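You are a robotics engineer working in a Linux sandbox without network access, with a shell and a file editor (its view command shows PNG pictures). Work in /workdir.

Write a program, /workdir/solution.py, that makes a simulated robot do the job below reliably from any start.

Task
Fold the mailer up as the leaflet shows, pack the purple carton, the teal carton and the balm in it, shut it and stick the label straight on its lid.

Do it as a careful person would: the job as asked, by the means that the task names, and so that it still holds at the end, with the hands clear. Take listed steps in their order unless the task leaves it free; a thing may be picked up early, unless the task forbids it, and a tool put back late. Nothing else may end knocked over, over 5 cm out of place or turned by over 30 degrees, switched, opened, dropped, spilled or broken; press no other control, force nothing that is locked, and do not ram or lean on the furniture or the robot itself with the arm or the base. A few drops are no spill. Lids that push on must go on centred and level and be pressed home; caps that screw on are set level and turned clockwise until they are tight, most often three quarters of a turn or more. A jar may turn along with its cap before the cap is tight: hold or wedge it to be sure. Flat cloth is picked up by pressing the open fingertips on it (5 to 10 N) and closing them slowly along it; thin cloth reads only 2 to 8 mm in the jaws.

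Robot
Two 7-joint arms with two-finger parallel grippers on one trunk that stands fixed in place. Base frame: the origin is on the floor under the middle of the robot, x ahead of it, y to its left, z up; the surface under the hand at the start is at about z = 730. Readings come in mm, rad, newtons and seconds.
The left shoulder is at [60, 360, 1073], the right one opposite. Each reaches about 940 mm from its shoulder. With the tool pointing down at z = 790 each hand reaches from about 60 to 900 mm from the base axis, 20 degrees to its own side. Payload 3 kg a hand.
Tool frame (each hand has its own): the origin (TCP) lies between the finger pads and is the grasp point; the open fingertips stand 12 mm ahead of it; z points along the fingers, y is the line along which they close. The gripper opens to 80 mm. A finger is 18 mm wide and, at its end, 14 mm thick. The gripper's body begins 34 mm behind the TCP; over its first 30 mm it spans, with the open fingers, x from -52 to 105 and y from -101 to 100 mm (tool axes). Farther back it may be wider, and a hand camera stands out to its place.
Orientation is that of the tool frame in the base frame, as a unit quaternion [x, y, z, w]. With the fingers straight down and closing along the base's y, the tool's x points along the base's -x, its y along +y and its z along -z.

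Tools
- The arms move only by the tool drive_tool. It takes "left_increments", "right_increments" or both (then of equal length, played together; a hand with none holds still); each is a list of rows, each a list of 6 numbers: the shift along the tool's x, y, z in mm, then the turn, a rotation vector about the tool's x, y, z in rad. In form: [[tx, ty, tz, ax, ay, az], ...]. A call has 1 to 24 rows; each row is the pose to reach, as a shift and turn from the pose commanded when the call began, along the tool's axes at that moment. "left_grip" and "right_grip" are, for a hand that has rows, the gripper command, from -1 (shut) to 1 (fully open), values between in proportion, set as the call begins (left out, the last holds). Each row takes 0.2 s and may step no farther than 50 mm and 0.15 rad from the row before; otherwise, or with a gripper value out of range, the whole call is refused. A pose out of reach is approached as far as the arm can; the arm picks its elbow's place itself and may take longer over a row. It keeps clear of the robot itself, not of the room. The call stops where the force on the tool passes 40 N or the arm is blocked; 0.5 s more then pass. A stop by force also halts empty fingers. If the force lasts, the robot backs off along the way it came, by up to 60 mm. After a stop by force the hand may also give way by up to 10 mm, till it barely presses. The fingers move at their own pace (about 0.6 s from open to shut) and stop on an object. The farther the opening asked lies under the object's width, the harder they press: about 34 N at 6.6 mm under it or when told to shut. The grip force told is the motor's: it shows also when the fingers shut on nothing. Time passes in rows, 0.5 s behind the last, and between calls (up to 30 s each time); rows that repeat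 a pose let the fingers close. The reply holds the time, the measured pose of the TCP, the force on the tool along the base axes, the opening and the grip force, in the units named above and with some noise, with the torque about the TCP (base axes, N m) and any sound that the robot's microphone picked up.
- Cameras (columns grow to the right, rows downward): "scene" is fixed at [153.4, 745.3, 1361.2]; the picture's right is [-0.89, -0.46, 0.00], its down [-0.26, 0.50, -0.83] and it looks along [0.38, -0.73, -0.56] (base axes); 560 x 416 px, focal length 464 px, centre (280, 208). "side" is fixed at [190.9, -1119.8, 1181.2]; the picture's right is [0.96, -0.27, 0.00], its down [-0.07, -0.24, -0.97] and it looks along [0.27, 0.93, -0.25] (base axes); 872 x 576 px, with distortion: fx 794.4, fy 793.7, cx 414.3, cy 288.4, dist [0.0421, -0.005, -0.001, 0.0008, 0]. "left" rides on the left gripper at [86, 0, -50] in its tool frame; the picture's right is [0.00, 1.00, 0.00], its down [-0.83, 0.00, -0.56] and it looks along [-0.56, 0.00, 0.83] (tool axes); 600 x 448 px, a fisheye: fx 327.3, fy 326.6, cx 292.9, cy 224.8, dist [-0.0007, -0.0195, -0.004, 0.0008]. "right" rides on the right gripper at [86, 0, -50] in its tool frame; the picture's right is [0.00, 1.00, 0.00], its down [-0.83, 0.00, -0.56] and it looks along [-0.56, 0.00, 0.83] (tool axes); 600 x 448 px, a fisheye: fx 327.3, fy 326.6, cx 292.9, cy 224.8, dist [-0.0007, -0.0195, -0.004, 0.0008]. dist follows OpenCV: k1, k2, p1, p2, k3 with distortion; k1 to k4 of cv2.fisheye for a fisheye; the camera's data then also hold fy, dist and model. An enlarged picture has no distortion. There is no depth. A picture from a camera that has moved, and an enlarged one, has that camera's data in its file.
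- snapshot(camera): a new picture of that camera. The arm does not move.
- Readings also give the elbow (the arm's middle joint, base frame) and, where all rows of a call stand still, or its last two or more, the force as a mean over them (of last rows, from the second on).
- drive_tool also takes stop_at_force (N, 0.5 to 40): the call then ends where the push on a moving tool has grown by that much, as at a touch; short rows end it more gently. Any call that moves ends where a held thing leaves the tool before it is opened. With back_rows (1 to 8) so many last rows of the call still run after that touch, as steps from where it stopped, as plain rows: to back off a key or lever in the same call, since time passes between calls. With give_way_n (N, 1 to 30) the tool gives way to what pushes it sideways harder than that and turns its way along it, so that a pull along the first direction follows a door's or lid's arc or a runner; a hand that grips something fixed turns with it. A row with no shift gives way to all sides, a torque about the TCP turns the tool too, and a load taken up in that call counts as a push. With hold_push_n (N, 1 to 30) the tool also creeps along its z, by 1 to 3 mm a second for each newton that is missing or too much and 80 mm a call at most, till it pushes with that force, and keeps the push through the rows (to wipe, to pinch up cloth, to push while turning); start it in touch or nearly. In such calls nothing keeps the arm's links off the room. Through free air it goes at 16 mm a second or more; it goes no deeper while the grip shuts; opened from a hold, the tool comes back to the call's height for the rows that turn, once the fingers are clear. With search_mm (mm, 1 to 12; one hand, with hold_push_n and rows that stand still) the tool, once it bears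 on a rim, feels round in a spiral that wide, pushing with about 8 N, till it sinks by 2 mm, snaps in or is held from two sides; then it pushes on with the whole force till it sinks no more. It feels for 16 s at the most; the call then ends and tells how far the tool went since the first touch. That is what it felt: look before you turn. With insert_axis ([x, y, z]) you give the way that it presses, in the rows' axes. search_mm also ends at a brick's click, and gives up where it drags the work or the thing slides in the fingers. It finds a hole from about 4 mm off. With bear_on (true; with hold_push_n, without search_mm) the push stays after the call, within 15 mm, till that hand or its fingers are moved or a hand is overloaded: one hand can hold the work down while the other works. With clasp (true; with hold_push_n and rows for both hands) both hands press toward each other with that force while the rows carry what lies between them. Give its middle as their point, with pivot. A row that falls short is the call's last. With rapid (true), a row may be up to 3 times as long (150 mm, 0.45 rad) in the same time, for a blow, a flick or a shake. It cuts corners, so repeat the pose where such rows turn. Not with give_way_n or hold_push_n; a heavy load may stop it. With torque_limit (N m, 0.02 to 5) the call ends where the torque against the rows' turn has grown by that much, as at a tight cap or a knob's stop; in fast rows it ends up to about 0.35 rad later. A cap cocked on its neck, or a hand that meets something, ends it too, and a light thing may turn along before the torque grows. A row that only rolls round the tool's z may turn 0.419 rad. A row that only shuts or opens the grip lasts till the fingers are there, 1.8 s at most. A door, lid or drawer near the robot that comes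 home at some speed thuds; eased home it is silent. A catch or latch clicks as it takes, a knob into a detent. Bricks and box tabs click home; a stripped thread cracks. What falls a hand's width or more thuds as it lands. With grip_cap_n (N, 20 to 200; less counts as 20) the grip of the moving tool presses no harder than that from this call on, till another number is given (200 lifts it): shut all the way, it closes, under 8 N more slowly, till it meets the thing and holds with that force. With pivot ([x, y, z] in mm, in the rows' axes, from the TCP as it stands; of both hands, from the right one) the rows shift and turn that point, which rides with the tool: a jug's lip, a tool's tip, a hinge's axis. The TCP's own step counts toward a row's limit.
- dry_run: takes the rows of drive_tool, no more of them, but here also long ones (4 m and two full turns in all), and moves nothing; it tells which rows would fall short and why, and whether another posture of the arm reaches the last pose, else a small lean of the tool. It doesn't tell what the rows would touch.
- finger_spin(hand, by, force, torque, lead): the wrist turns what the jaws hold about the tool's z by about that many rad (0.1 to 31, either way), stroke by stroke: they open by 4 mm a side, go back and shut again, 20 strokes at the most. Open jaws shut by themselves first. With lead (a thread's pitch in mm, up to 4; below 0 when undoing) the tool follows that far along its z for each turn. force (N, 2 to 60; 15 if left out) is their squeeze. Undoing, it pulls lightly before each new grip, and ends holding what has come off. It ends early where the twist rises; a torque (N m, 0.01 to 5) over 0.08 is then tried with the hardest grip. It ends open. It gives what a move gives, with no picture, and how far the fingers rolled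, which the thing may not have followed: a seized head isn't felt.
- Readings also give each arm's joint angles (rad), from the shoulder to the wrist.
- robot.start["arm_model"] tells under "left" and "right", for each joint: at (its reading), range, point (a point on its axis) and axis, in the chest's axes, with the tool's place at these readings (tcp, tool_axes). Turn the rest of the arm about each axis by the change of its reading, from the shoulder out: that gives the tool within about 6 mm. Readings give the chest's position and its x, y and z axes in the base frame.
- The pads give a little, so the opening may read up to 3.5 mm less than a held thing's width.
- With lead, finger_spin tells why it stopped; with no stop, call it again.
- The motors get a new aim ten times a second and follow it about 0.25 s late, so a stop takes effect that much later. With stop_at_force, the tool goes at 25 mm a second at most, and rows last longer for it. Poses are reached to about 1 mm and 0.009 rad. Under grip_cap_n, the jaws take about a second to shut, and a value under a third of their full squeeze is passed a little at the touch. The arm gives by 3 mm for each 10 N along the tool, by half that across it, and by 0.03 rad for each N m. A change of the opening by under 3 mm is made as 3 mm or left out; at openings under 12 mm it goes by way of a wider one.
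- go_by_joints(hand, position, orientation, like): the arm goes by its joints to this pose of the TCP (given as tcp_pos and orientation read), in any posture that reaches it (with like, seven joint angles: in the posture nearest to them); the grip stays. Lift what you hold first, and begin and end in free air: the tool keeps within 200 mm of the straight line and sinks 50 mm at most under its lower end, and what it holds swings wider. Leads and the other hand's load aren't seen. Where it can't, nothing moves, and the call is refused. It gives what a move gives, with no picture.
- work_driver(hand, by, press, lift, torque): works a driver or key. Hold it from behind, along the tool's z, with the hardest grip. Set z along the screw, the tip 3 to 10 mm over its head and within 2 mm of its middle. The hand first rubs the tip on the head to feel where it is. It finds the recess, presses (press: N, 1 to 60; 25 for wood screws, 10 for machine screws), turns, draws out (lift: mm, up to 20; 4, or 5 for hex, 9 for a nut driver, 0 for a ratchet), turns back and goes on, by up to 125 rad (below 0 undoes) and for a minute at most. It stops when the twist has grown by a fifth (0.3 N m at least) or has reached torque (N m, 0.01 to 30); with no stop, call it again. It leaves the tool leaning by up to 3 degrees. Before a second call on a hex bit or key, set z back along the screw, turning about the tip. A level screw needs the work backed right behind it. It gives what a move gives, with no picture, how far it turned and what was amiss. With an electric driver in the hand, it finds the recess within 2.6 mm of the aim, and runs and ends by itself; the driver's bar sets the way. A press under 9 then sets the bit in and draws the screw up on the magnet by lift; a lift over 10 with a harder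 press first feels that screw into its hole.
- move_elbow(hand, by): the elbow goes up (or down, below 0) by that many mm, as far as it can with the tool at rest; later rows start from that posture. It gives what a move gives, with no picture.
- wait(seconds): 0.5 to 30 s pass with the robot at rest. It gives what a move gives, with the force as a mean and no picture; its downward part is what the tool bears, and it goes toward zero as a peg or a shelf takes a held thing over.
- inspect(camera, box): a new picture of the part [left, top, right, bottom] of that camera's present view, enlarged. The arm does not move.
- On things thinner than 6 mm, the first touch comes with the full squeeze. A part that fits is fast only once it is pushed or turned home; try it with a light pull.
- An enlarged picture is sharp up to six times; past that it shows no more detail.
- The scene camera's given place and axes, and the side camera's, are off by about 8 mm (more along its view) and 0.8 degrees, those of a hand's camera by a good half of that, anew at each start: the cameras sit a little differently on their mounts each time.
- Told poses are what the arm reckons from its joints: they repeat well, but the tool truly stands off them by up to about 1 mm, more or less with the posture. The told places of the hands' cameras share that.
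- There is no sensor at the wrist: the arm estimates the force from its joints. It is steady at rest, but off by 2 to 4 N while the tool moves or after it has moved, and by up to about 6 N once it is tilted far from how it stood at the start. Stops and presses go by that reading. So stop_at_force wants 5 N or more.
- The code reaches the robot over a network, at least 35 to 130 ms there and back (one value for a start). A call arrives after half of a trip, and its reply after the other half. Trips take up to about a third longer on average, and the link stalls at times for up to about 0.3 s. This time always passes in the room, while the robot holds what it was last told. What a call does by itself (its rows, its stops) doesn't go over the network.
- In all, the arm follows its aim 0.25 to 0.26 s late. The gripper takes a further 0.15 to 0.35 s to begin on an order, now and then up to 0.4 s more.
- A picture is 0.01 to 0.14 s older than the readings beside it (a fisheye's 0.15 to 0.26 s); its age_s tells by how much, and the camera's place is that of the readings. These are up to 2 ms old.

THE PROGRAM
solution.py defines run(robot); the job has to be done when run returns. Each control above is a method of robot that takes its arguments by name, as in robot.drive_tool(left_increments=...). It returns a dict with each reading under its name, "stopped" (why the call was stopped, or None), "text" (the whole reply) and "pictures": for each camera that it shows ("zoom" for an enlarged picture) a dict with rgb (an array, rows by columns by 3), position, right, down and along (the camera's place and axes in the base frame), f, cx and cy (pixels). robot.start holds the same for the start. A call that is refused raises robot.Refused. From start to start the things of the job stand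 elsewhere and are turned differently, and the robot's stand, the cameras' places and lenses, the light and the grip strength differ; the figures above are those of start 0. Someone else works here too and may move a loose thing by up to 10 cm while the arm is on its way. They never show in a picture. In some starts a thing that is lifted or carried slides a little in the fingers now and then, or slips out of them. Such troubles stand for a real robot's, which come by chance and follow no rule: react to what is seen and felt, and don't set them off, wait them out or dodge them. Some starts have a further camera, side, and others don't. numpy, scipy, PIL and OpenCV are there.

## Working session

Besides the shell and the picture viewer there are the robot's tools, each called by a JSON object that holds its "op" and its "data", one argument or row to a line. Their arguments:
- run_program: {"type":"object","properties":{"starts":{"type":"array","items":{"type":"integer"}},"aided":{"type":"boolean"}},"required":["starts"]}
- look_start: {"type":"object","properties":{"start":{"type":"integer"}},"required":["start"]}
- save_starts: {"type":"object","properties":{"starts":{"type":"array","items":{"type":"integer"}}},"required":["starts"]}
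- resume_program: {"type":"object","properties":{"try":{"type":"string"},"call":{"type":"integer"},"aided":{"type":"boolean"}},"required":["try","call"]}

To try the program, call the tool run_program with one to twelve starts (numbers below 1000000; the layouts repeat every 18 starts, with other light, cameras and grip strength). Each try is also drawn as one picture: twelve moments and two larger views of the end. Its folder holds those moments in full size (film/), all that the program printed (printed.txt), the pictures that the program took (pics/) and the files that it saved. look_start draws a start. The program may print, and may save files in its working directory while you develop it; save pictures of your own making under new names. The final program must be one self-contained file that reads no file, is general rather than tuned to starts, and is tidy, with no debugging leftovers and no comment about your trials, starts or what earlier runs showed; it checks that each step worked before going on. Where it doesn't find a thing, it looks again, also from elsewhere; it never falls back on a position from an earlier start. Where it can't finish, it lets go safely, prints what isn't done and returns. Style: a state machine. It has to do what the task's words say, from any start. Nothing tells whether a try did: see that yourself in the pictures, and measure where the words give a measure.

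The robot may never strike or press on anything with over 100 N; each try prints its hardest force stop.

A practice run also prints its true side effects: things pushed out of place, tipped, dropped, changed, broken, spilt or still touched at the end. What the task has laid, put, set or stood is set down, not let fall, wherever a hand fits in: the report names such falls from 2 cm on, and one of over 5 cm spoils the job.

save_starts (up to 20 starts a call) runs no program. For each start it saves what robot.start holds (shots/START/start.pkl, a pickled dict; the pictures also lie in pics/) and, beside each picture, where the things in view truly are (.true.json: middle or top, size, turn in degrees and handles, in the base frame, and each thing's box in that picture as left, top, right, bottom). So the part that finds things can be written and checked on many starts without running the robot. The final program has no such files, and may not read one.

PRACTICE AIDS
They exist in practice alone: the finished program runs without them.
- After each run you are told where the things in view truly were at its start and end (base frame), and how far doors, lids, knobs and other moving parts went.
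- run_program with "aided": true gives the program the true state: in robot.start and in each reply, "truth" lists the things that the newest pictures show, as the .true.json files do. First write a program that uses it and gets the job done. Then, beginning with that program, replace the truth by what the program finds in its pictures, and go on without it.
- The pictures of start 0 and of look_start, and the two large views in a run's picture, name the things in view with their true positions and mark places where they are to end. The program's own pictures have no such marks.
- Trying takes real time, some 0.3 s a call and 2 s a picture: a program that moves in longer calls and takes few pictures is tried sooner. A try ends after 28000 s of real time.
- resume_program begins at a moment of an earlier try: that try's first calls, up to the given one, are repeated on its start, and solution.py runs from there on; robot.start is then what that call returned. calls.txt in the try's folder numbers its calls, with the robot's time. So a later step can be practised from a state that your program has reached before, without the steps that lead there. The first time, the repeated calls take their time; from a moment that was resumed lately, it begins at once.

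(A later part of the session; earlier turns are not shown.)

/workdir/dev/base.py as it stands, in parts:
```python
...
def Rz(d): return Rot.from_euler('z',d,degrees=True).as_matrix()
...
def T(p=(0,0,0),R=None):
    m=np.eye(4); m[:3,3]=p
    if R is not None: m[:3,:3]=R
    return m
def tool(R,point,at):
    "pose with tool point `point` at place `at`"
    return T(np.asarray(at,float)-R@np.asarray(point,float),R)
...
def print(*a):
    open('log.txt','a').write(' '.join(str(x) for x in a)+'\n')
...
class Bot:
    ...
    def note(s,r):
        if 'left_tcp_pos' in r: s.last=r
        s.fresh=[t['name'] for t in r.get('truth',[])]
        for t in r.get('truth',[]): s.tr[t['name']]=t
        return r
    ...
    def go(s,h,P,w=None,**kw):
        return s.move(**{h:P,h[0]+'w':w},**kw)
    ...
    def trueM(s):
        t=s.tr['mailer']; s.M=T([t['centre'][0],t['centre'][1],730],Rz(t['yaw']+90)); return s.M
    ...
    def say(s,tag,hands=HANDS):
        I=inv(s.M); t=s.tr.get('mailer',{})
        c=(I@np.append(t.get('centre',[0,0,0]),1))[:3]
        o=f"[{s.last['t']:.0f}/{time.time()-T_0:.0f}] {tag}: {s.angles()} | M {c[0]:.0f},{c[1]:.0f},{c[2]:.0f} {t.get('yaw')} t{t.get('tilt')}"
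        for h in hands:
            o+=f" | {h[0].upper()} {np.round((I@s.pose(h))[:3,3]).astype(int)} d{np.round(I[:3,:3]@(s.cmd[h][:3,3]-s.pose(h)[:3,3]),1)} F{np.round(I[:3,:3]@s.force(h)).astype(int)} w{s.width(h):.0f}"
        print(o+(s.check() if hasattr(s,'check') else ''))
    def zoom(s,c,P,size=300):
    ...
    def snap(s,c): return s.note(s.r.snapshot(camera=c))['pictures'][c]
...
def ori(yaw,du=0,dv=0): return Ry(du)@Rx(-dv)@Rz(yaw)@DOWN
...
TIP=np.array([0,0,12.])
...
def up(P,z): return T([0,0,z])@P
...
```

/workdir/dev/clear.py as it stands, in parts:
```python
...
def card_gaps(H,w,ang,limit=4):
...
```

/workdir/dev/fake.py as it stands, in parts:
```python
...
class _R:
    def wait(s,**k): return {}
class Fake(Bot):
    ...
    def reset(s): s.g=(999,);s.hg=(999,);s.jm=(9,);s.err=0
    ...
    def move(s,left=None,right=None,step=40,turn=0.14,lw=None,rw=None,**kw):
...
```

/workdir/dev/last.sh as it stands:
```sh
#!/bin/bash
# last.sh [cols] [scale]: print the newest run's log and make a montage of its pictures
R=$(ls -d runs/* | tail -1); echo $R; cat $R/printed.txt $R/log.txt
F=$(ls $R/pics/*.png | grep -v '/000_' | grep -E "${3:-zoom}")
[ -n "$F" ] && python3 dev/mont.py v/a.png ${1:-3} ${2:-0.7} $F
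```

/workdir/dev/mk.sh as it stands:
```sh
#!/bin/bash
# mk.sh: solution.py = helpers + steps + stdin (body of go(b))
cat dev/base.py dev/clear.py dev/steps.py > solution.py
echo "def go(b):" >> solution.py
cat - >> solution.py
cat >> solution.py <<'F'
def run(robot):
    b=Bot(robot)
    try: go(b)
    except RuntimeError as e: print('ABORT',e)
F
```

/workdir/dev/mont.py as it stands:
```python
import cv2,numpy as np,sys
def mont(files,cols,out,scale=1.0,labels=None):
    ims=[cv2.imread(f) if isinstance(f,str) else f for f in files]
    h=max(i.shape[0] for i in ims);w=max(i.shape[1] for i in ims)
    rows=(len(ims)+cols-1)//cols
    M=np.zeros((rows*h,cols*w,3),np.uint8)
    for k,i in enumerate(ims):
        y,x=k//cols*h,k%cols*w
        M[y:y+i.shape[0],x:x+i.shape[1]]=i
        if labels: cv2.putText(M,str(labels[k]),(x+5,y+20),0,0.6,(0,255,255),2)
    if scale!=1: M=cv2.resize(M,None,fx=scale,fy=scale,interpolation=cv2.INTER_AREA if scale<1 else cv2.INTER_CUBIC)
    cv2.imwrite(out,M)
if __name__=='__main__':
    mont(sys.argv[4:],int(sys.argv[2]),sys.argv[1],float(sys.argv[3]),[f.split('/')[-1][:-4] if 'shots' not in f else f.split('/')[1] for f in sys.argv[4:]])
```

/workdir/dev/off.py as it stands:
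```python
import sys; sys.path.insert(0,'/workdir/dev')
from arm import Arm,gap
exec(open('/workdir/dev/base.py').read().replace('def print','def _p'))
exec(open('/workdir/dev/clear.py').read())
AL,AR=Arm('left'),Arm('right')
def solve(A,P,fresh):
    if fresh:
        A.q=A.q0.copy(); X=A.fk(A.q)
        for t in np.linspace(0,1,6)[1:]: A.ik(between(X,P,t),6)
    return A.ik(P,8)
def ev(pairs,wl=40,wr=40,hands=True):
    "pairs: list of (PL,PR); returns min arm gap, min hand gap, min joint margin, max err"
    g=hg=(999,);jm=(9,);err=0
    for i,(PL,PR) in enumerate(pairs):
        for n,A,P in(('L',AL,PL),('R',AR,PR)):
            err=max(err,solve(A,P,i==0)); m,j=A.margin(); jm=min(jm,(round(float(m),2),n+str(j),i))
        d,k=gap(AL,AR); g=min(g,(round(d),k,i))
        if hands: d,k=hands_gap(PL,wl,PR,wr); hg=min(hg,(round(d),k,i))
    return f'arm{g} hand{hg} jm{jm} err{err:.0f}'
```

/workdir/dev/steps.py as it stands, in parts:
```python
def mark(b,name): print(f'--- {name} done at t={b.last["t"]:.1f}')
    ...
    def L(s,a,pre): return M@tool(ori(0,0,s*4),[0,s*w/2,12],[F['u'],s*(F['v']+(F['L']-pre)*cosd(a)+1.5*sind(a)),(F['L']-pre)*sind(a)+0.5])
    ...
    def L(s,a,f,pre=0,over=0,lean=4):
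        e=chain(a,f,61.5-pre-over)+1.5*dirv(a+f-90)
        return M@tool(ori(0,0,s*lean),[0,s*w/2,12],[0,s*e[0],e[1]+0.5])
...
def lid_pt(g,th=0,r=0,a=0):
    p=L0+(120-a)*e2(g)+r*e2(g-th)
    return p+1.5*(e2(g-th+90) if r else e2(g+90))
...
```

```bash
cd /workdir && dev/last.sh 3 0.7 zoom | sed 's/ !.*//; s/R[BF]E=90 //g; s/L[BF]E=90 //g; s/[LR]OW=90 //g'; tail -1 runs/065*/calls.txt
```

```text
runs/065_start0
[459/68] start: BW=90 LLW=90 L=-73 RIW=94 RLW=95 RWT=85 TF=71 | M 0,-0,1 -89.0 t0 | L [165  38 202] d[0.0 0.0 0.0] F[0 0 1] w30 | R [ -79 -226  149] d[0.0 0.0 0.0] F[ 0  0 -1] w26
[464/73] hold: BW=90 FW=89 LLW=90 L=-73 RIW=95 RWT=86 TF=71 | M 0,-0,1 -89.0 t0 | L [234  40 136] d[-0.0 -0.4 -0.1] F[-1  0  0] w40 | R [-42 -95  52] d[-0.4 0.2 -2.7] F[-2 -3  7] w10
[465/77] g=165: BW=90 FW=89 LLW=90 L=-71 RIW=95 RWT=86 TF=78 | M -1,0,2 -89.0 t0 | L [206  40 151] d[-0.1 -0.1 -0.4] F[1 1 1] w40 | R [-42 -95  52] d[-0.4 0.1 -2.7] F[-1 -2  5] w10
[467/81] g=145: BW=91 FW=89 LLW=90 L=-53 RIW=95 RWT=86 TF=98 | M -1,0,2 -89.0 t0 | L [163  41 176] d[0.0 -0.7 -0.3] F[2 1 2] w40 | R [-42 -95  52] d[-0.3 -0.0 -2.7] F[-1 -2  6] w10
[470/88] g=103: FW=89 LLW=90 L=-12 RIW=95 RLW=95 RWT=86 TF=100 | M -1,0,1 -89.0 t0 | L [ 79  41 196] d[0.7 -0.5 -0.8] F[-1  0  2] w40 | R [-42 -95  52] d[-0.2 -0.0 -2.7] F[-2 -3  8] w10
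[471/91] g=90: FW=89 LLW=90 RIW=95 RLW=95 RWT=86 TF=101 | M -1,0,1 -89.0 t0 | L [ 52  41 192] d[0.2 -0.6 -1.5] F[1 0 2] w40 | R [-42 -95  52] d[-0.2 -0.0 -2.6] F[-2 -2  7] w10
[475/97] free: BW=91 LIW=98 LLW=90 LWT=81 RLW=95 TF=101 | M -1,0,1 -89.0 t0 | L [ 52  40 192] d[0.2 -0.5 -1.5] F[0 1 2] w40 | R [ -77 -264  200] d[0.6 -0.2 0.4] F[-1  0  0] w26
[477/101] g=60: FW=89 LIW=98 LLW=90 LWT=81 L=34 RLW=95 TF=94 | M 7,-0,1 -91.0 t0 | L [  0  41 160] d[-0.2 -0.5 -0.3] F[0 1 3] w40 | R [ -77 -264  200] d[0.2 -0.3 0.5] F[-1  0  0] w26
[479/103] g=50 w=41: FW=89 LIW=98 LLW=90 LWT=81 L=44 RLW=95 TF=90 | M 11,-0,1 -92.0 t0 | L [-12  40 143] d[0.8 -0.4 -0.3] F[-1  2  2] w40 | R [ -77 -264  200] d[0.2 -0.3 0.5] F[-1  0  0] w26
[480/106] g=40 w=46: FW=89 LIW=98 LLW=90 LWT=81 L=56 RLW=95 TF=83 | M 16,-0,1 -92.0 t0 | L [-17  41 125] d[0.2 -0.8 -0.5] F[-1  1  4] w46 | R [ -77 -264  200] d[0.2 -0.4 0.5] F[-1  0 -1] w26
[482/108] g=33 w=45: FW=89 LIW=98 LLW=90 LWT=81 L=62 RLW=95 TF=80 | M 17,-0,1 -92.0 t0 | L [-24  41 115] d[0.4 -0.6 -0.5] F[-1  2  2] w46 | R [ -77 -264  200] d[0.2 -0.3 0.5] F[0 0 0] w26
[484/111] g=27 w=45: BW=91 FW=89 LIW=98 LLW=90 LWT=81 L=67 TF=78 | M 18,-0,1 -92.0 t0 | L [-28  41 106] d[0.3 -0.6 -0.6] F[-1  1  2] w45 | R [ -77 -264  200] d[0.2 -0.3 0.5] F[-1  0  0] w26
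[485/113] g=20 w=46: BW=91 FW=89 LIW=98 LLW=90 LWT=81 L=73 TF=76 | M 19,-0,1 -92.0 t0 | L [-33  41  94] d[-0.2 -0.8 -0.4] F[-3  1  3] w45 | R [ -77 -264  200] d[0.2 -0.4 0.4] F[-1  0  1] w26
[486/116] upright: BW=91 FW=89 LIW=98 LLW=90 LWT=81 L=74 TF=72 | M 18,-0,1 -91.0 t0 | L [-30  41 102] d[-0.2 -1.0 -0.5] F[0 2 2] w45 | R [ -77 -264  200] d[0.1 -0.5 0.4] F[-1 -1  1] w26
[489/121] shut: BW=91 FW=91 LIW=98 LLW=90 LWT=81 L=87 TF=48 | M 16,1,1 -91.0 t0 | L [-41  41  80] d[-0.3 -0.6 -5.4] F[-2  3 16] w64 | R [ -77 -264  200] d[0.4 -0.2 0.4] F[-1 -1  1] w26
[493/126] held: BW=91 FW=91 LIW=98 LLW=90 LWT=81 L=87 TF=44 | M 16,1,1 -91.0 t0 | L [-41  41  80] d[-0.3 -0.6 -5.1] F[-2  2 15] w64 | R [ -77 -264  200] d[0.4 -0.2 0.4] F[-1 -1  1] w26
[494/129] ease: BW=91 FW=91 LIW=98 LLW=90 LWT=81 L=86 TF=55 | M 16,1,1 -91.0 t0 | L [-41  41  82] d[-0.2 -0.8 -0.6] F[0 1 1] w64 | R [ -77 -265  200] d[0.2 -0.2 0.5] F[-1 -1  1] w26
[495/131] off: FW=91 LIW=98 LLW=90 LWT=81 L=37 RLW=95 TF=58 | M 13,1,1 -90.0 t0 | L [-41  40 172] d[-0.2 -0.4 -0.5] F[1 0 1] w64 | R [ -77 -265  200] d[0.2 -0.1 0.6] F[-1 -2  1] w26
[501/138] rest: FW=91 LIW=98 LLW=90 LWT=81 L=37 RLW=95 TF=58 | M 13,1,1 -90.0 t0 | L [-40  41 172] d[-0.3 -0.5 -0.4] F[1 0 2] w64 | R [ -77 -264  200] d[0.3 -0.3 0.5] F[-1 -1  1] w26
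--- shut done at t=501.0
306 501.0 s inspect
```

View /workdir/v/a.png

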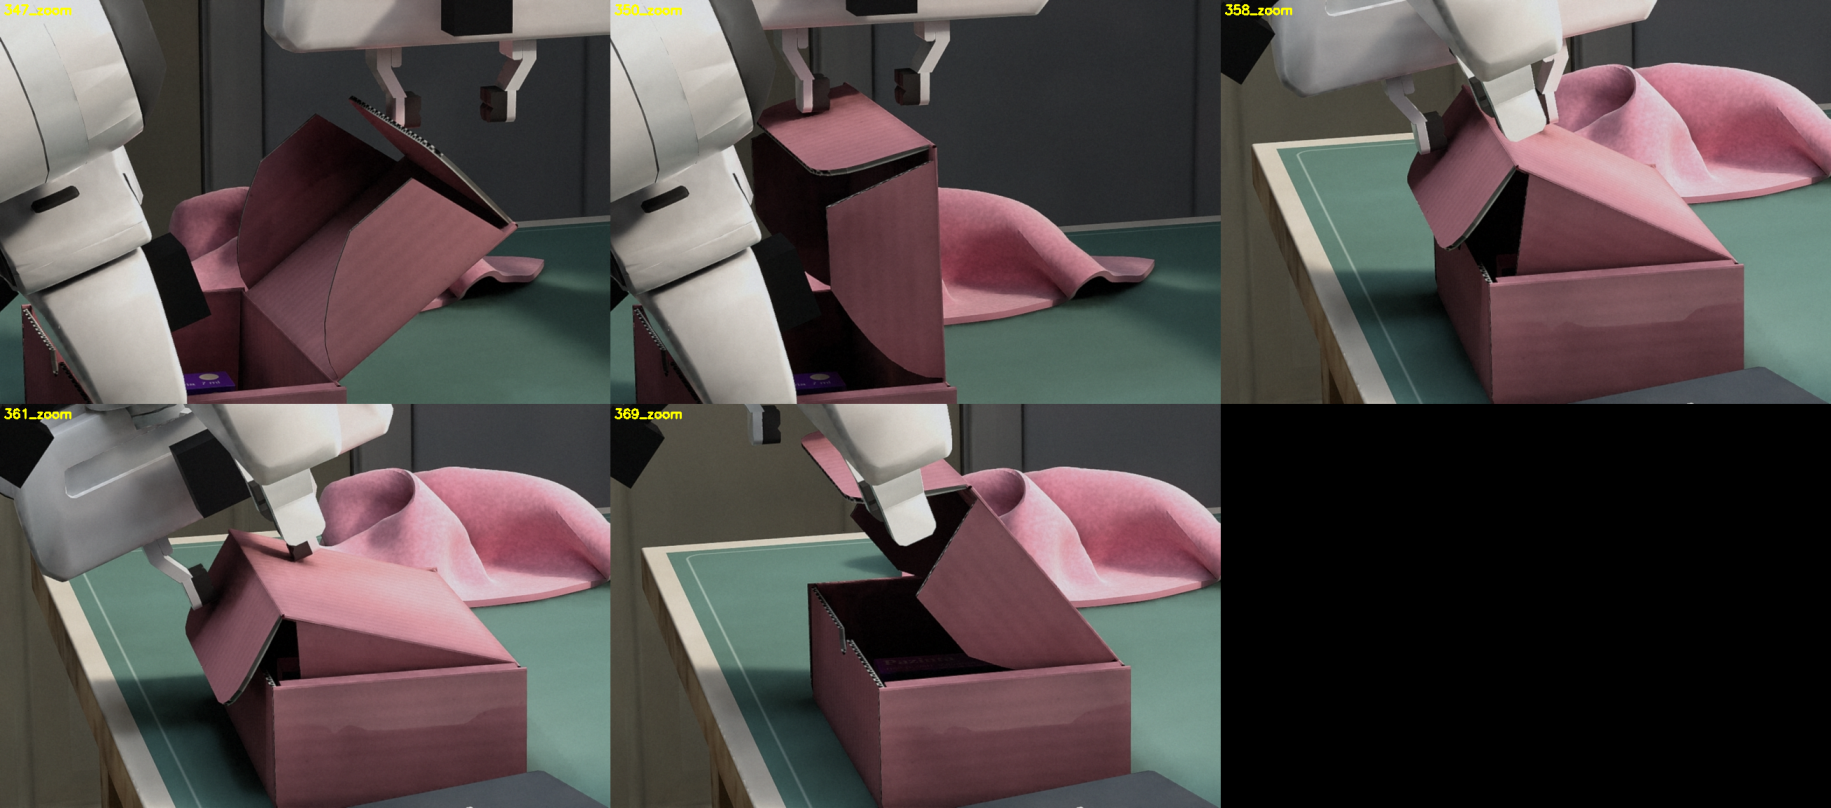

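```bash
cd /workdir && cat >> dev/steps.py <<'E'
def close_lid(b,v=40,r=31):
    M=b.M; h='left'
    def roof(g,t,a):
        p,q=lid_pt(g,t,r),lid_pt(g,a=a); d=q-p; m=(p+q)/2
        return M@tool(ori(-90,-math.degrees(math.atan2(d[1],d[0]))),TIP,[m[0],v,m[1]-1.5]),np.linalg.norm(d)
    P,w=roof(90,102,34); p=lid_pt(90,102,r)
    b.go(h,M@tool(ori(-90),[0,-(w+8)/2,12],[p[0],v,p[1]]),w+8,step=4)
    b.go(h,P@T([0,4,0]),step=8); b.go(h,P,w,step=2); b.say('roof'); b.zoom('side',[30,0,130],300)
    for g,t,a in ((80,107,34),(68,113,34),(55,119,35),(42,124,36),(33,124,36),(26,124,36),(18,116,36)):
        P,w=roof(g,t,a); b.go(h,P,w,step=5); b.say(f'g={g} w={w:.0f}')
        if g in(55,33,18): b.zoom('side',[0,0,90],300)
    q=lid_pt(17,a=36); R=lambda q,w:M@tool(ori(-90),[0,w/2,12],[q[0],v,q[1]])
    b.go(h,R(q,w+8),w+8,step=5); b.say('upright')
    b.go(h,[R(lid_pt(g,a=38),64) for g in (17,16,14,10,5,0,-2)],64,step=4); b.say('shut'); b.zoom('side',[0,0,70],300)
    b.note(b.r.wait(seconds=3)); b.say('held')
    b.go(h,R(lid_pt(3,a=38),64),step=2); b.say('ease'); b.go(h,up(b.cmd[h],90)); b.say('off'); b.note(b.r.wait(seconds=5)); b.zoom('side',[0,0,70],300); b.say('rest')
E
dev/mk.sh <<'E'
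    b.snap('side'); b.trueM(); b.say('start'); b.cmd['left']=up(b.cmd['left'],-1.5)
    b.go('right',b.M@T([-60,-330,260],ori(0)))
    close_lid(b); mark(b,'shut')
E
grep -n "47[3-7]\.[0-9] s" runs/065*/calls.txt
```

```text
291:291 474.9 s drive_tool
292:292 477.3 s drive_tool
```

{"op": "resume_program", "data": {
  "try": "065_start0",
  "call": 291,
  "aided": true
}}

```text
start 0: the program ran to its end; ended at 507 s after 25 calls; force stops 0; side effects: swap box flap is still touched; picture: runs/066_start0/film.png
truly, at the start (base frame, mm): mailer middle [529.0, 147.0, 731.0], turned -106.0 degrees; purple carton middle [774.0, -134.0, 749.0], turned -12.0 degrees; mailer inside top [533.0, 146.0, 733.0], turned -106.0 degrees; teal carton middle [760.0, -189.0, 749.0], turned -15.0 degrees; balm middle [746.0, -244.0, 747.0], turned -18.0 degrees; label middle [410.0, -187.0, 805.0], turned -76.0 degrees; label feeder middle [447.0, -178.0, 767.0], turned -76.0 degrees; swatch stick middle [624.0, -368.0, 748.0], turned 89.0 degrees; swatch stick middle [658.0, -368.0, 748.0], turned 90.0 degrees; mailer front wall middle [440.0, 173.0, 731.0], turned to 0.0 degrees (shut 90.0, open 0.0); swatch stick middle [691.0, -368.0, 748.0], turned 91.0 degrees; mailer back wall middle [618.0, 121.0, 731.0], turned to -0.0 degrees (shut 90.0, open 0.0); mailer left outer wall middle [565.0, 272.0, 731.0], turned to 0.0 degrees (shut 90.0, open 0.0); mailer right outer wall middle [492.0, 23.0, 731.0], turned to 0.0 degrees (shut 90.0, open 0.0); mailer left front ear middle [475.0, 291.0, 731.0], turned to -0.0 degrees (shut 90.0, open 0.0); mailer right front ear middle [406.0, 56.0, 731.0], turned to -0.0 degrees (shut 90.0, open 0.0)
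truly, at the end (base frame, mm): mailer middle [471.0, 165.0, 731.0], turned -88.0 degrees; purple carton middle [471.0, 216.0, 746.0], turned -1.0 degrees; mailer inside top [475.0, 165.0, 733.0], turned -88.0 degrees; teal carton middle [472.0, 167.0, 746.0], turned 3.0 degrees; balm middle [474.0, 118.0, 744.0], turned 3.0 degrees; label middle [410.0, -187.0, 805.0], turned -76.0 degrees; mailer tuck flap middle [432.0, 163.0, 887.0], turned to 60.3 degrees (shut 90.0, open 0.0); mailer left lid wing middle [472.0, 252.0, 829.0], turned to 89.7 degrees (shut 90.0, open 0.0); mailer lid middle [495.0, 166.0, 842.0], turned to 35.8 degrees (shut 90.0, open 0.0); mailer left wall top middle [467.0, 260.0, 795.0], turned to 80.9 degrees (shut 90.0, open 0.0); mailer front wall middle [410.0, 163.0, 763.0], turned to 90.8 degrees (shut 90.0, open 0.0); mailer left inner wall middle [467.0, 256.0, 765.0], turned to 98.3 degrees (shut 90.0, open 0.0); mailer right lid wing middle [480.0, 80.0, 829.0], turned to 95.3 degrees (shut 90.0, open 0.0); mailer left outer wall middle [467.0, 263.0, 763.0], turned to 89.6 degrees (shut 90.0, open 0.0); mailer left back ear middle [501.0, 261.0, 761.0], turned to 89.6 degrees (shut 90.0, open 0.0); mailer right wall top middle [475.0, 70.0, 795.0], turned to 84.8 degrees (shut 90.0, open 0.0)
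truly, parts that move: mailer front wall turns from 90 (shut) to 0 (open) degrees: 0 at the start, 0 to 91.2 on the way, 90.8 at the end; mailer back wall turns from 90 (shut) to 0 (open) degrees: -0 at the start, -0 to 91.2 on the way, 91.2 at the end; mailer left outer wall turns from 90 (shut) to 0 (open) degrees: 0 at the start, 0 to 89.6 on the way, 89.6 at the end; mailer right outer wall turns from 90 (shut) to 0 (open) degrees: 0 at the start, 0 to 89.6 on the way, 89.6 at the end; mailer left front ear turns from 90 (shut) to 0 (open) degrees: -0 at the start, -0 to -0 on the way, -0 at the end; mailer right front ear turns from 90 (shut) to 0 (open) degrees: -0 at the start, -0 to -0 on the way, -0 at the end; mailer tuck flap turns from 90 (shut) to 0 (open) degrees: 71.2 at the start, 39.7 to 107.9 on the way, 60.3 at the end; mailer left lid wing turns from 90 (shut) to 0 (open) degrees: 89.7 at the start, 89.7 to 89.7 on the way, 89.7 at the end
```

```bash
cd /workdir && cat > dev/l.sh <<'E'
#!/bin/bash
dev/last.sh "$@" | sed 's/ !.*//; s/R[BF]E=90 //g; s/L[BF]E=90 //g; s/[LR]OW=90 //g'; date; tail -1 $(ls -d runs/* | tail -1)/calls.txt
E
chmod +x dev/l.sh; dev/l.sh 3 0.7 zoom | sed 's/| R .*//'
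```

```text
runs/066_start0
[475/25] start: BW=91 LIW=98 LLW=90 LWT=81 RLW=95 TF=101 | M -0,-0,1 -89.0 t0 | L [ 53  40 192] d[0.0 0.0 0.0] F[0 1 2] w40 
[480/32] roof: BW=91 LIW=98 LLW=90 LWT=81 L=2 RLW=95 RWT=85 TF=105 | M 2,-0,2 -89.0 t0 | L [ 57  40 172] d[-0.6 -0.2 -0.4] F[ 2 -1  2] w43 
[482/36] g=80 w=41: BW=91 FW=89 LIW=98 LLW=90 LWT=81 L=13 RLW=95 TF=108 | M 3,-0,1 -89.0 t0 | L [ 37  40 169] d[0.4 -0.5 -0.9] F[-1  1  3] w41 
[484/38] g=68 w=38: BW=91 FW=89 LIW=98 LLW=90 LWT=81 L=27 RLW=95 TF=104 | M 11,1,1 -91.0 t0 | L [ 17  41 160] d[-0.5 -0.5 -0.8] F[ 0 -2  2] w38 
[485/41] g=55 w=36: BW=91 FW=89 LIW=98 LLW=90 LWT=81 L=42 RLW=95 TF=100 | M 16,1,1 -89.0 t0 | L [ -2  41 146] d[-0.5 -0.6 -1.1] F[-1  0  4] w36 
[487/45] g=42 w=34: BW=91 FW=89 LIW=98 LLW=90 LWT=81 L=56 RLW=95 TF=85 | M 23,-0,1 -89.0 t0 | L [-18  40 128] d[0.1 0.4 -0.3] F[-2  1  3] w34 
[488/47] g=33 w=34: BW=91 FW=89 LIW=98 LLW=90 LWT=81 L=63 RLW=95 TF=79 | M 25,1,1 -89.0 t0 | L [-26  40 115] d[-0.5 -0.4 -1.1] F[-1  1  3] w34 
[490/50] g=26 w=34: BW=91 FW=89 LIW=98 LLW=90 LWT=81 L=69 RLW=95 TF=76 | M 26,1,1 -90.0 t0 | L [-32  40 104] d[-0.5 -0.4 -0.8] F[-2  1  3] w34 
[491/51] g=18 w=38: BW=91 FW=89 LIW=98 LLW=90 LWT=81 L=75 RLW=95 TF=72 | M 26,1,1 -90.0 t0 | L [-38  40  91] d[-0.6 -0.1 -1.3] F[-2 -2  3] w38 
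[493/55] upright: BW=91 FW=89 LIW=98 LLW=90 LWT=81 L=75 RLW=95 TF=71 | M 24,1,1 -89.0 t0 | L [-39  40 103] d[-0.7 -0.2 -0.6] F[-1  2  1] w46 
[495/59] shut: BW=91 FW=91 LIW=98 LLW=90 LWT=81 L=87 RLW=95 TF=44 | M 22,2,1 -88.0 t0 | L [-50  40  80] d[-0.6 0.0 -5.6] F[-4  5 18] w63 
[499/64] held: BW=91 FW=91 LIW=98 LLW=90 LWT=81 L=87 RLW=95 TF=40 | M 22,2,1 -88.0 t0 | L [-50  40  80] d[-0.6 0.0 -5.2] F[-4  5 17] w63 
[500/65] ease: BW=91 FW=91 LIW=98 LLW=90 LWT=81 L=86 RLW=95 TF=55 | M 22,2,1 -88.0 t0 | L [-50  40  82] d[-0.5 0.1 -0.7] F[1 2 1] w64 
[502/67] off: FW=91 LIW=98 LLW=90 LWT=81 L=36 RLW=95 RWT=85 TF=59 | M 20,2,1 -88.0 t0 | L [-51  40 172] d[0.2 -0.1 -0.5] F[ 0  1 -1] w64 
[507/74] rest: FW=91 LIW=98 LLW=90 LWT=81 L=36 RLW=95 RWT=85 TF=60 | M 20,2,1 -88.0 t0 | L [-51  40 172] d[-0.1 -0.2 -0.5] F[0 1 0] w64 
--- shut done at t=507.3
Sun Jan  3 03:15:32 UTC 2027
316 507.4 s inspect
```

View /workdir/v/a.png

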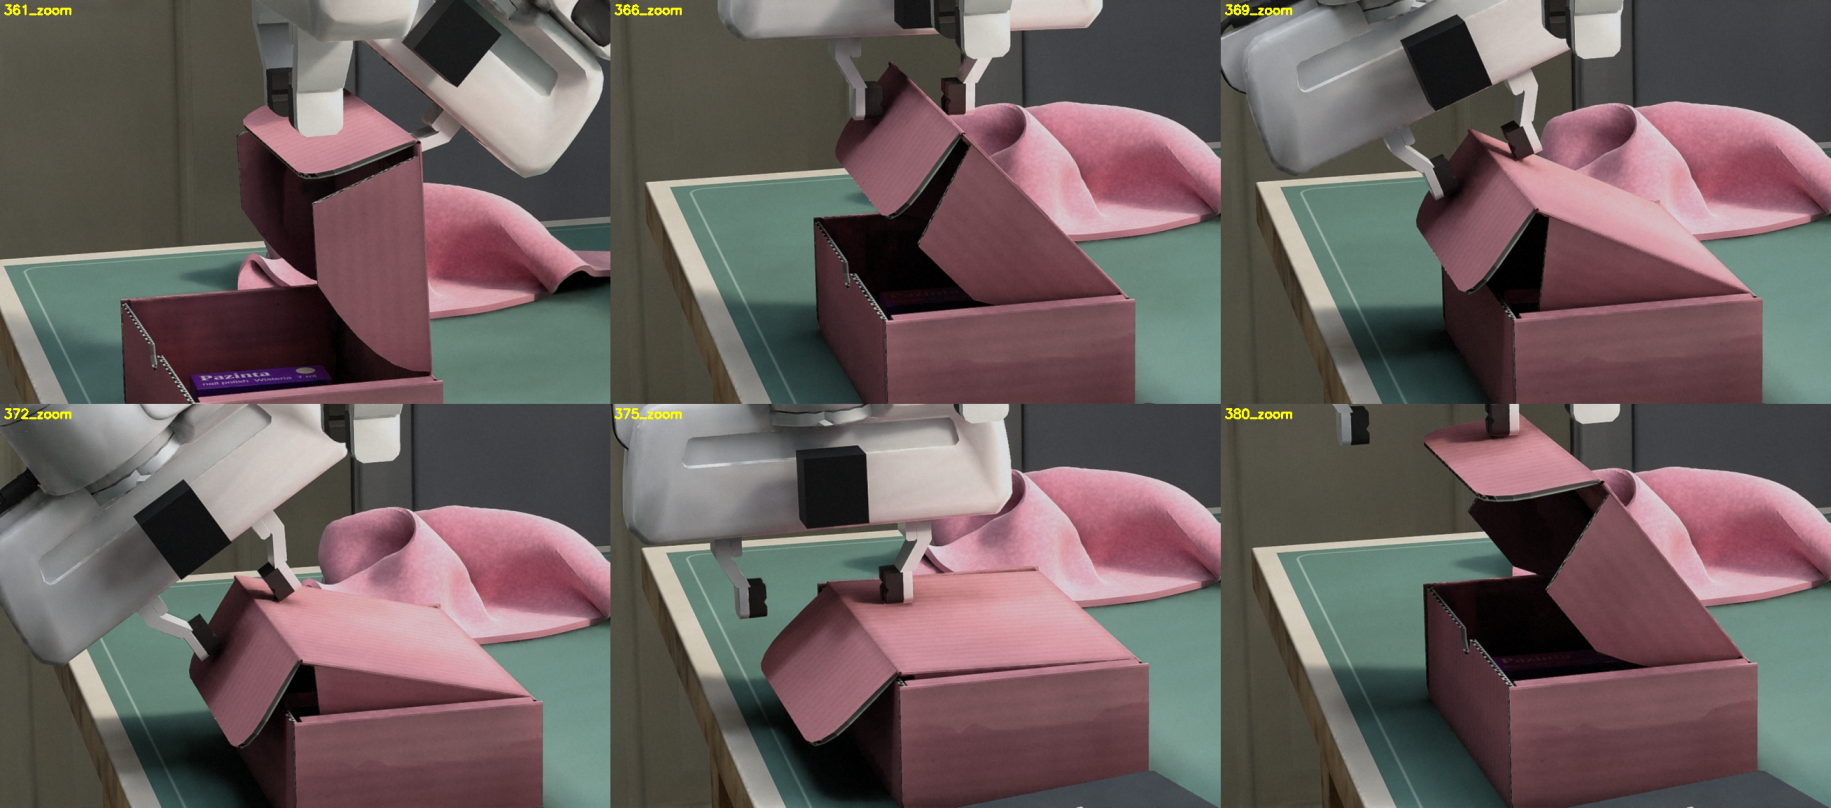

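```bash
cd /workdir && python3 - <<'E'
s=open('dev/steps.py').read()
a=s.index("def close_lid")
s=s[:a]+'''def back_stop(b,v=-35,lean=39,dv=0):
    M=b.M; B=M@tool(ori(180,lean,dv),[-9,0,12],[63.5,v,42]); sh=lambda *d:T(M[:3,:3]@d)
    b.go('right',[M@T([0,-270,200],ori(60)),M@T([90,-270,180],ori(130)),sh(25,-190,75)@B,sh(25,-60,25)@B,sh(12,0,0)@B],80); b.say('behind')
    b.go('right',B,step=5); b.say('stop')
def close_lid(b,v=30,r=36):
    M=b.M; h='left'
    def roof(g,t,a):
        p,q=lid_pt(g,t,r),lid_pt(g,a=a); d=q-p; m=(p+q)/2
        return M@tool(ori(-90,-math.degrees(math.atan2(d[1],d[0]))),TIP,[m[0],v,m[1]]),np.linalg.norm(d)
    F=lambda g,t,w:M@tool(ori(-90),[0,-w/2,12],np.insert(lid_pt(g,t,r-3),1,v))
    b.go(h,[F(g,104,44) for g in (85,75,65,57)],44,step=10); b.say('g=57')
    for g,t,a in ((50,110,34),(40,116,40),(33,118,42),(26,118,42),(19,114,42)):
        P,w=roof(g,t,a); b.go(h,P,w,step=5); b.say(f'g={g} w={w:.0f}')
        if g in(50,33,19): b.zoom('side',[0,0,90],300)
    q=lid_pt(17,a=42); R=lambda q,w:M@tool(ori(-90),[0,w/2,12],[q[0],v,q[1]])
    b.go(h,R(q,w+10),w+10,step=5); b.say('upright')
    b.go(h,[R(lid_pt(g,a=42),64) for g in (17,16,14,10,5,0,-2)],64,step=4); b.say('shut'); b.zoom('side',[0,0,70],300)
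    b.note(b.r.wait(seconds=3)); b.say('held')
    b.go(h,R(lid_pt(3,a=42),64),step=2); b.say('ease'); b.go(h,up(b.cmd[h],90)); b.say('off'); b.note(b.r.wait(seconds=5)); b.zoom('side',[0,0,70],300); b.say('rest')
'''
open('dev/steps.py','w').write(s)
E
cat > /tmp/t.py <<'E'
exec(open('/workdir/dev/fake.py').read())
for c in ((449,162),(360,60),(360,130),(400,200),(480,60),(490,130)):
    print(c); b=Fake(T([*c,730],Rz(0)),True)
    b.move(left=b.M@T([52,40,192],ori(-90)),right=b.M@T([-77,-264,200],ori(0,-20)),lw=40); b.reset()
    back_stop(b); close_lid(b)
print(card_gaps(tool(ori(180,39),[-9,0,12],[63.5,-35,42]),80,{'front wall':90,'back wall':90,'lid':0,'left lid wing':90,'right lid wing':90,'tuck flap':100,'left back ear':90,'right back ear':90,'left outer wall':90,'right outer wall':90,'right wall top':90,'left wall top':90,'left inner wall':90,'right inner wall':90},15))
E
python3 /tmp/t.py
```

```text
(449, 162)
(360, 60)
   !! behind arm (76, (7, 6)) hand (31, 'body/wrist') jm (0.0, 'r4') err176
(360, 130)
   !! behind arm (84, (7, 6)) hand (31, 'body/wrist') jm (0.0, 'r4') err29
   !! g=50 w=43 arm (121, (7, 6)) hand (46, 'body/wrist') jm (0.09, 'l4') err0
   !! g=40 w=43 arm (138, (7, 6)) hand (51, 'body/box') jm (0.06, 'l4') err0
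   !! g=33 w=43 arm (153, (7, 6)) hand (54, 'body/box') jm (0.09, 'l4') err0
   !! g=26 w=43 arm (165, (7, 7)) hand (62, 'body/box') jm (0.0, 'l4') err0
   !! g=19 w=45 arm (169, (7, 7)) hand (68, 'body/box') jm (0.0, 'l4') err18
   !! upright arm (129, (7, 7)) hand (27, 'body/box') jm (0.0, 'l4') err0
   !! shut arm (128, (7, 7)) hand (19, 'body/box') jm (0.08, 'l4') err0
   !! ease arm (130, (7, 7)) hand (22, 'body/box') jm (0.09, 'l4') err0
   !! off arm (137, (7, 6)) hand (79, 'body/wrist') jm (0.07, 'l4') err0
(400, 200)
   !! g=50 w=43 arm (127, (7, 6)) hand (46, 'body/wrist') jm (0.08, 'l4') err0
   !! g=40 w=43 arm (144, (7, 6)) hand (51, 'body/box') jm (0.04, 'l4') err0
   !! g=33 w=43 arm (151, (7, 7)) hand (54, 'body/box') jm (0.0, 'l4') err6
   !! g=26 w=43 arm (152, (7, 7)) hand (62, 'body/box') jm (0.0, 'l4') err32
   !! g=19 w=45 arm (157, (7, 7)) hand (68, 'body/box') jm (0.0, 'l4') err37
   !! upright arm (129, (7, 7)) hand (27, 'body/box') jm (0.0, 'l4') err8
   !! shut arm (128, (7, 7)) hand (19, 'body/box') jm (0.08, 'l4') err0
   !! ease arm (130, (7, 7)) hand (22, 'body/box') jm (0.08, 'l4') err0
   !! off arm (142, (7, 6)) hand (79, 'body/wrist') jm (0.06, 'l4') err0
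(480, 60)
(490, 130)
   !! behind arm (84, (7, 6)) hand (31, 'body/wrist') jm (0.27, 'r2') err6
['box/lid 2', 'finger/back wall 11', 'finger/lid 12', 'finger/right back ear 11', 'finger/right lid wing 14', 'finger/right outer wall 10', 'finger/right wall top 14', 'finger/right inner wall 12']
```

```bash
cd /workdir && dev/mk.sh <<'E'
    b.snap('side'); b.trueM(); b.say('start'); b.cmd['left']=up(b.cmd['left'],-1.5)
    back_stop(b); close_lid(b); mark(b,'shut')
E
```

```text
(no output)
```

{"op": "resume_program", "data": {
  "try": "065_start0",
  "call": 291,
  "aided": true
}}

```text
start 0: the program ran to its end; ended at 487 s after 5 calls; force stops 0; side effects: swap box back is still touched; swap box flap is still touched; picture: runs/067_start0/film.png
truly, at the start (base frame, mm): mailer middle [529.0, 147.0, 731.0], turned -106.0 degrees; purple carton middle [774.0, -134.0, 749.0], turned -12.0 degrees; mailer inside top [533.0, 146.0, 733.0], turned -106.0 degrees; teal carton middle [760.0, -189.0, 749.0], turned -15.0 degrees; balm middle [746.0, -244.0, 747.0], turned -18.0 degrees; label middle [410.0, -187.0, 805.0], turned -76.0 degrees; label feeder middle [447.0, -178.0, 767.0], turned -76.0 degrees; swatch stick middle [624.0, -368.0, 748.0], turned 89.0 degrees; swatch stick middle [658.0, -368.0, 748.0], turned 90.0 degrees; mailer front wall middle [440.0, 173.0, 731.0], turned to 0.0 degrees (shut 90.0, open 0.0); swatch stick middle [691.0, -368.0, 748.0], turned 91.0 degrees; mailer back wall middle [618.0, 121.0, 731.0], turned to -0.0 degrees (shut 90.0, open 0.0); mailer left outer wall middle [565.0, 272.0, 731.0], turned to 0.0 degrees (shut 90.0, open 0.0); mailer right outer wall middle [492.0, 23.0, 731.0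], turned to 0.0 degrees (shut 90.0, open 0.0); mailer left front ear middle [475.0, 291.0, 731.0], turned to -0.0 degrees (shut 90.0, open 0.0); mailer right front ear middle [406.0, 56.0, 731.0], turned to -0.0 degrees (shut 90.0, open 0.0)
truly, at the end (base frame, mm): mailer middle [453.0, 161.0, 732.0], turned -89.0 degrees; purple carton middle [456.0, 209.0, 746.0], turned -2.0 degrees; mailer inside top [457.0, 161.0, 733.0], turned -89.0 degrees; teal carton middle [456.0, 162.0, 747.0], turned 2.0 degrees; balm middle [457.0, 115.0, 744.0], turned 1.0 degrees; label middle [410.0, -187.0, 805.0], turned -76.0 degrees; mailer back wall middle [514.0, 162.0, 763.0], turned to 91.0 degrees (shut 90.0, open 0.0); mailer tuck flap middle [476.0, 162.0, 906.0], turned to 101.3 degrees (shut 90.0, open 0.0); mailer lid middle [508.0, 162.0, 854.0], turned to 4.0 degrees (shut 90.0, open 0.0); mailer left lid wing middle [483.0, 249.0, 853.0], turned to 89.7 degrees (shut 90.0, open 0.0); mailer right inner wall middle [454.0, 70.0, 764.0], turned to 94.5 degrees (shut 90.0, open 0.0); mailer right wall top middle [455.0, 66.0, 795.0], turned to 84.8 degrees (shut 90.0, open 0.0); mailer right outer wall middle [455.0, 63.0, 763.0], turned to 89.6 degrees (shut 90.0, open 0.0); mailer right lid wing middle [486.0, 77.0, 853.0], turned to 95.3 degrees (shut 90.0, open 0.0); mailer front wall middle [391.0, 160.0, 763.0], turned to 89.4 degrees (shut 90.0, open 0.0); mailer left wall top middle [451.0, 256.0, 795.0], turned to 80.9 degrees (shut 90.0, open 0.0)
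truly, parts that move: mailer front wall turns from 90 (shut) to 0 (open) degrees: 0 at the start, 0 to 89.4 on the way, 89.4 at the end; mailer back wall turns from 90 (shut) to 0 (open) degrees: -0 at the start, -0 to 91.1 on the way, 91 at the end; mailer left outer wall turns from 90 (shut) to 0 (open) degrees: 0 at the start, 0 to 89.6 on the way, 89.6 at the end; mailer right outer wall turns from 90 (shut) to 0 (open) degrees: 0 at the start, 0 to 89.6 on the way, 89.6 at the end; mailer left front ear turns from 90 (shut) to 0 (open) degrees: -0 at the start, -0 to -0 on the way, -0 at the end; mailer right front ear turns from 90 (shut) to 0 (open) degrees: -0 at the start, -0 to 89.5 on the way, 89.5 at the end; mailer tuck flap turns from 90 (shut) to 0 (open) degrees: 100.8 at the start, 100.8 to 101.3 on the way, 101.3 at the end; mailer lid turns from 90 (shut) to 0 (open) degrees: 1 at the start, 1 to 4 on the way, 4 at the end
```

```bash
cd /workdir && dev/l.sh 3 0.7 zoom
```

```text
runs/067_start0
[475/3] start: BW=91 LIW=98 LLW=90 LWT=81 RLW=95 RWT=85 TF=101 | M -0,-0,1 -89.0 t0 | L [ 53  40 192] d[0.0 0.0 0.0] F[0 1 2] w40 | R [ -76 -265  200] d[0.0 0.0 0.0] F[-1  0  0] w26
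[484/14] behind: BW=91 LLW=90 LWT=81 RIW=94 RLW=95 RWT=85 TF=101 | M 1,-0,2 -89.0 t0 | L [ 53  40 192] d[0.2 0.1 -1.2] F[ 0 -3  3] w40 | R [ 91 -36  45] d[-1.3 1.2 0.8] F[-3  1  1] w80
[486/15] stop: BW=91 FW=89 LLW=90 RIW=94 RLW=95 RWT=85 TF=101 | M 1,-0,1 -89.0 t0 | L [ 53  40 192] d[0.0 0.1 -1.2] F[ 0 -1  4] w40 | R [ 80 -37  45] d[-1.5 1.9 0.3] F[-2 -1  2] w80
  TEXT left hand out of reach, approached as far as the arm can: row 2 (row 2: the arm would meet the other arm; short by 11.0 mm and 0.0 rad)
ABORT reach
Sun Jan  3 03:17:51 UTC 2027
296 487.0 s drive_tool
```

View /workdir/v/a.png

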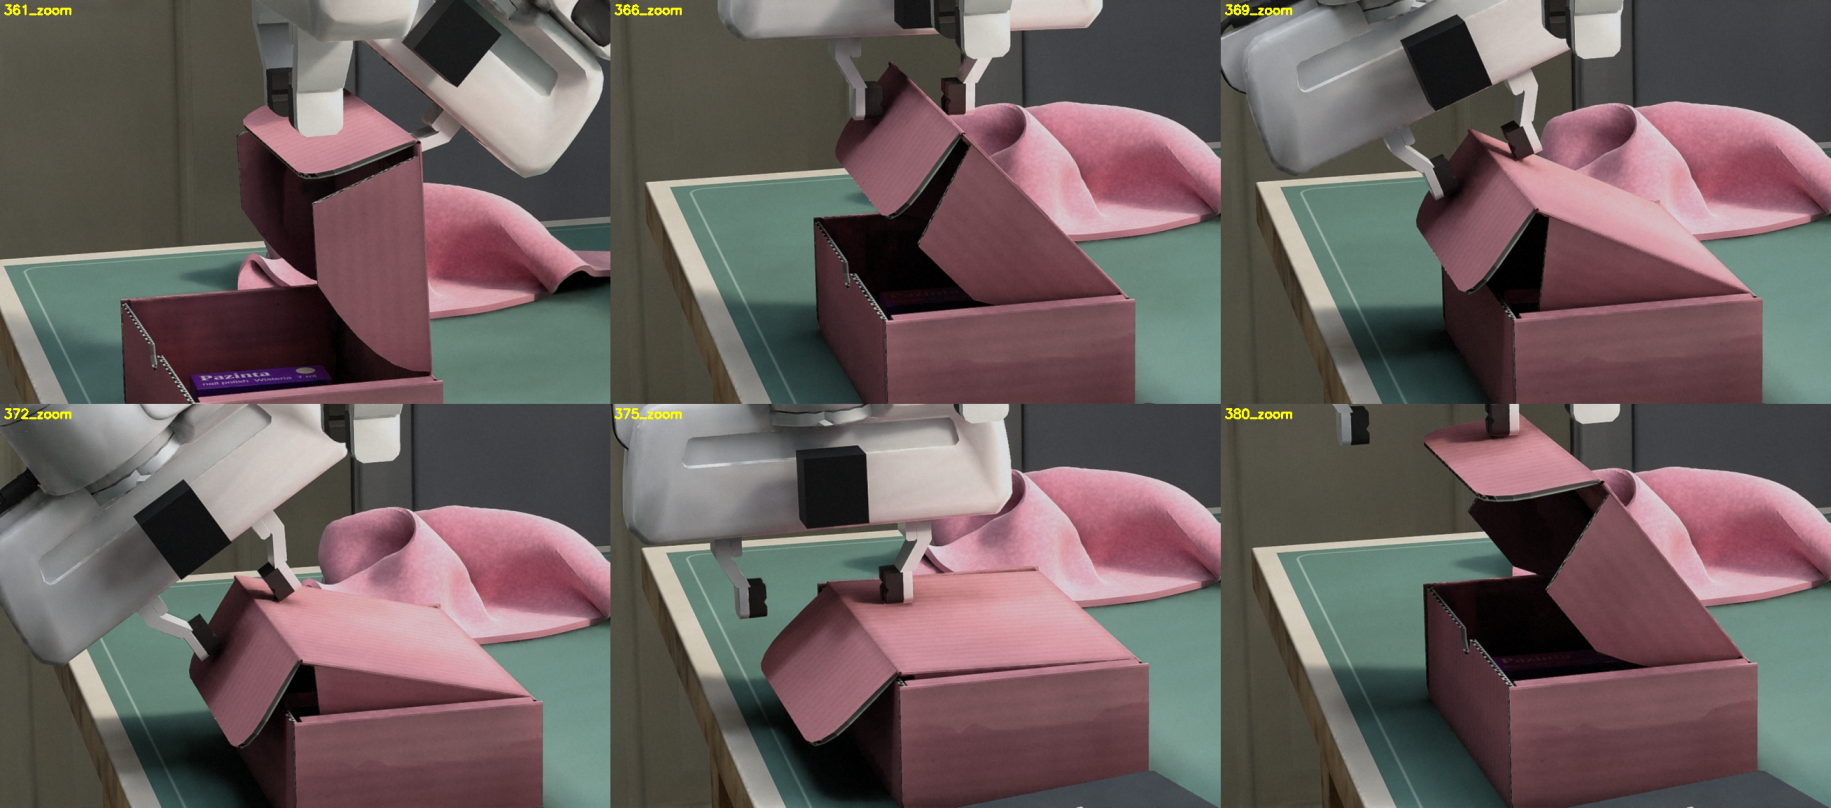

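```bash
cd /workdir && python3 -c "
import cv2
im=cv2.imread('runs/067_start0/film.png'); print(im.shape); h=im.shape[0]; cv2.imwrite('v/a.png',im[int(h*0.55):])"
```

```text
(1000, 1280, 3)
```

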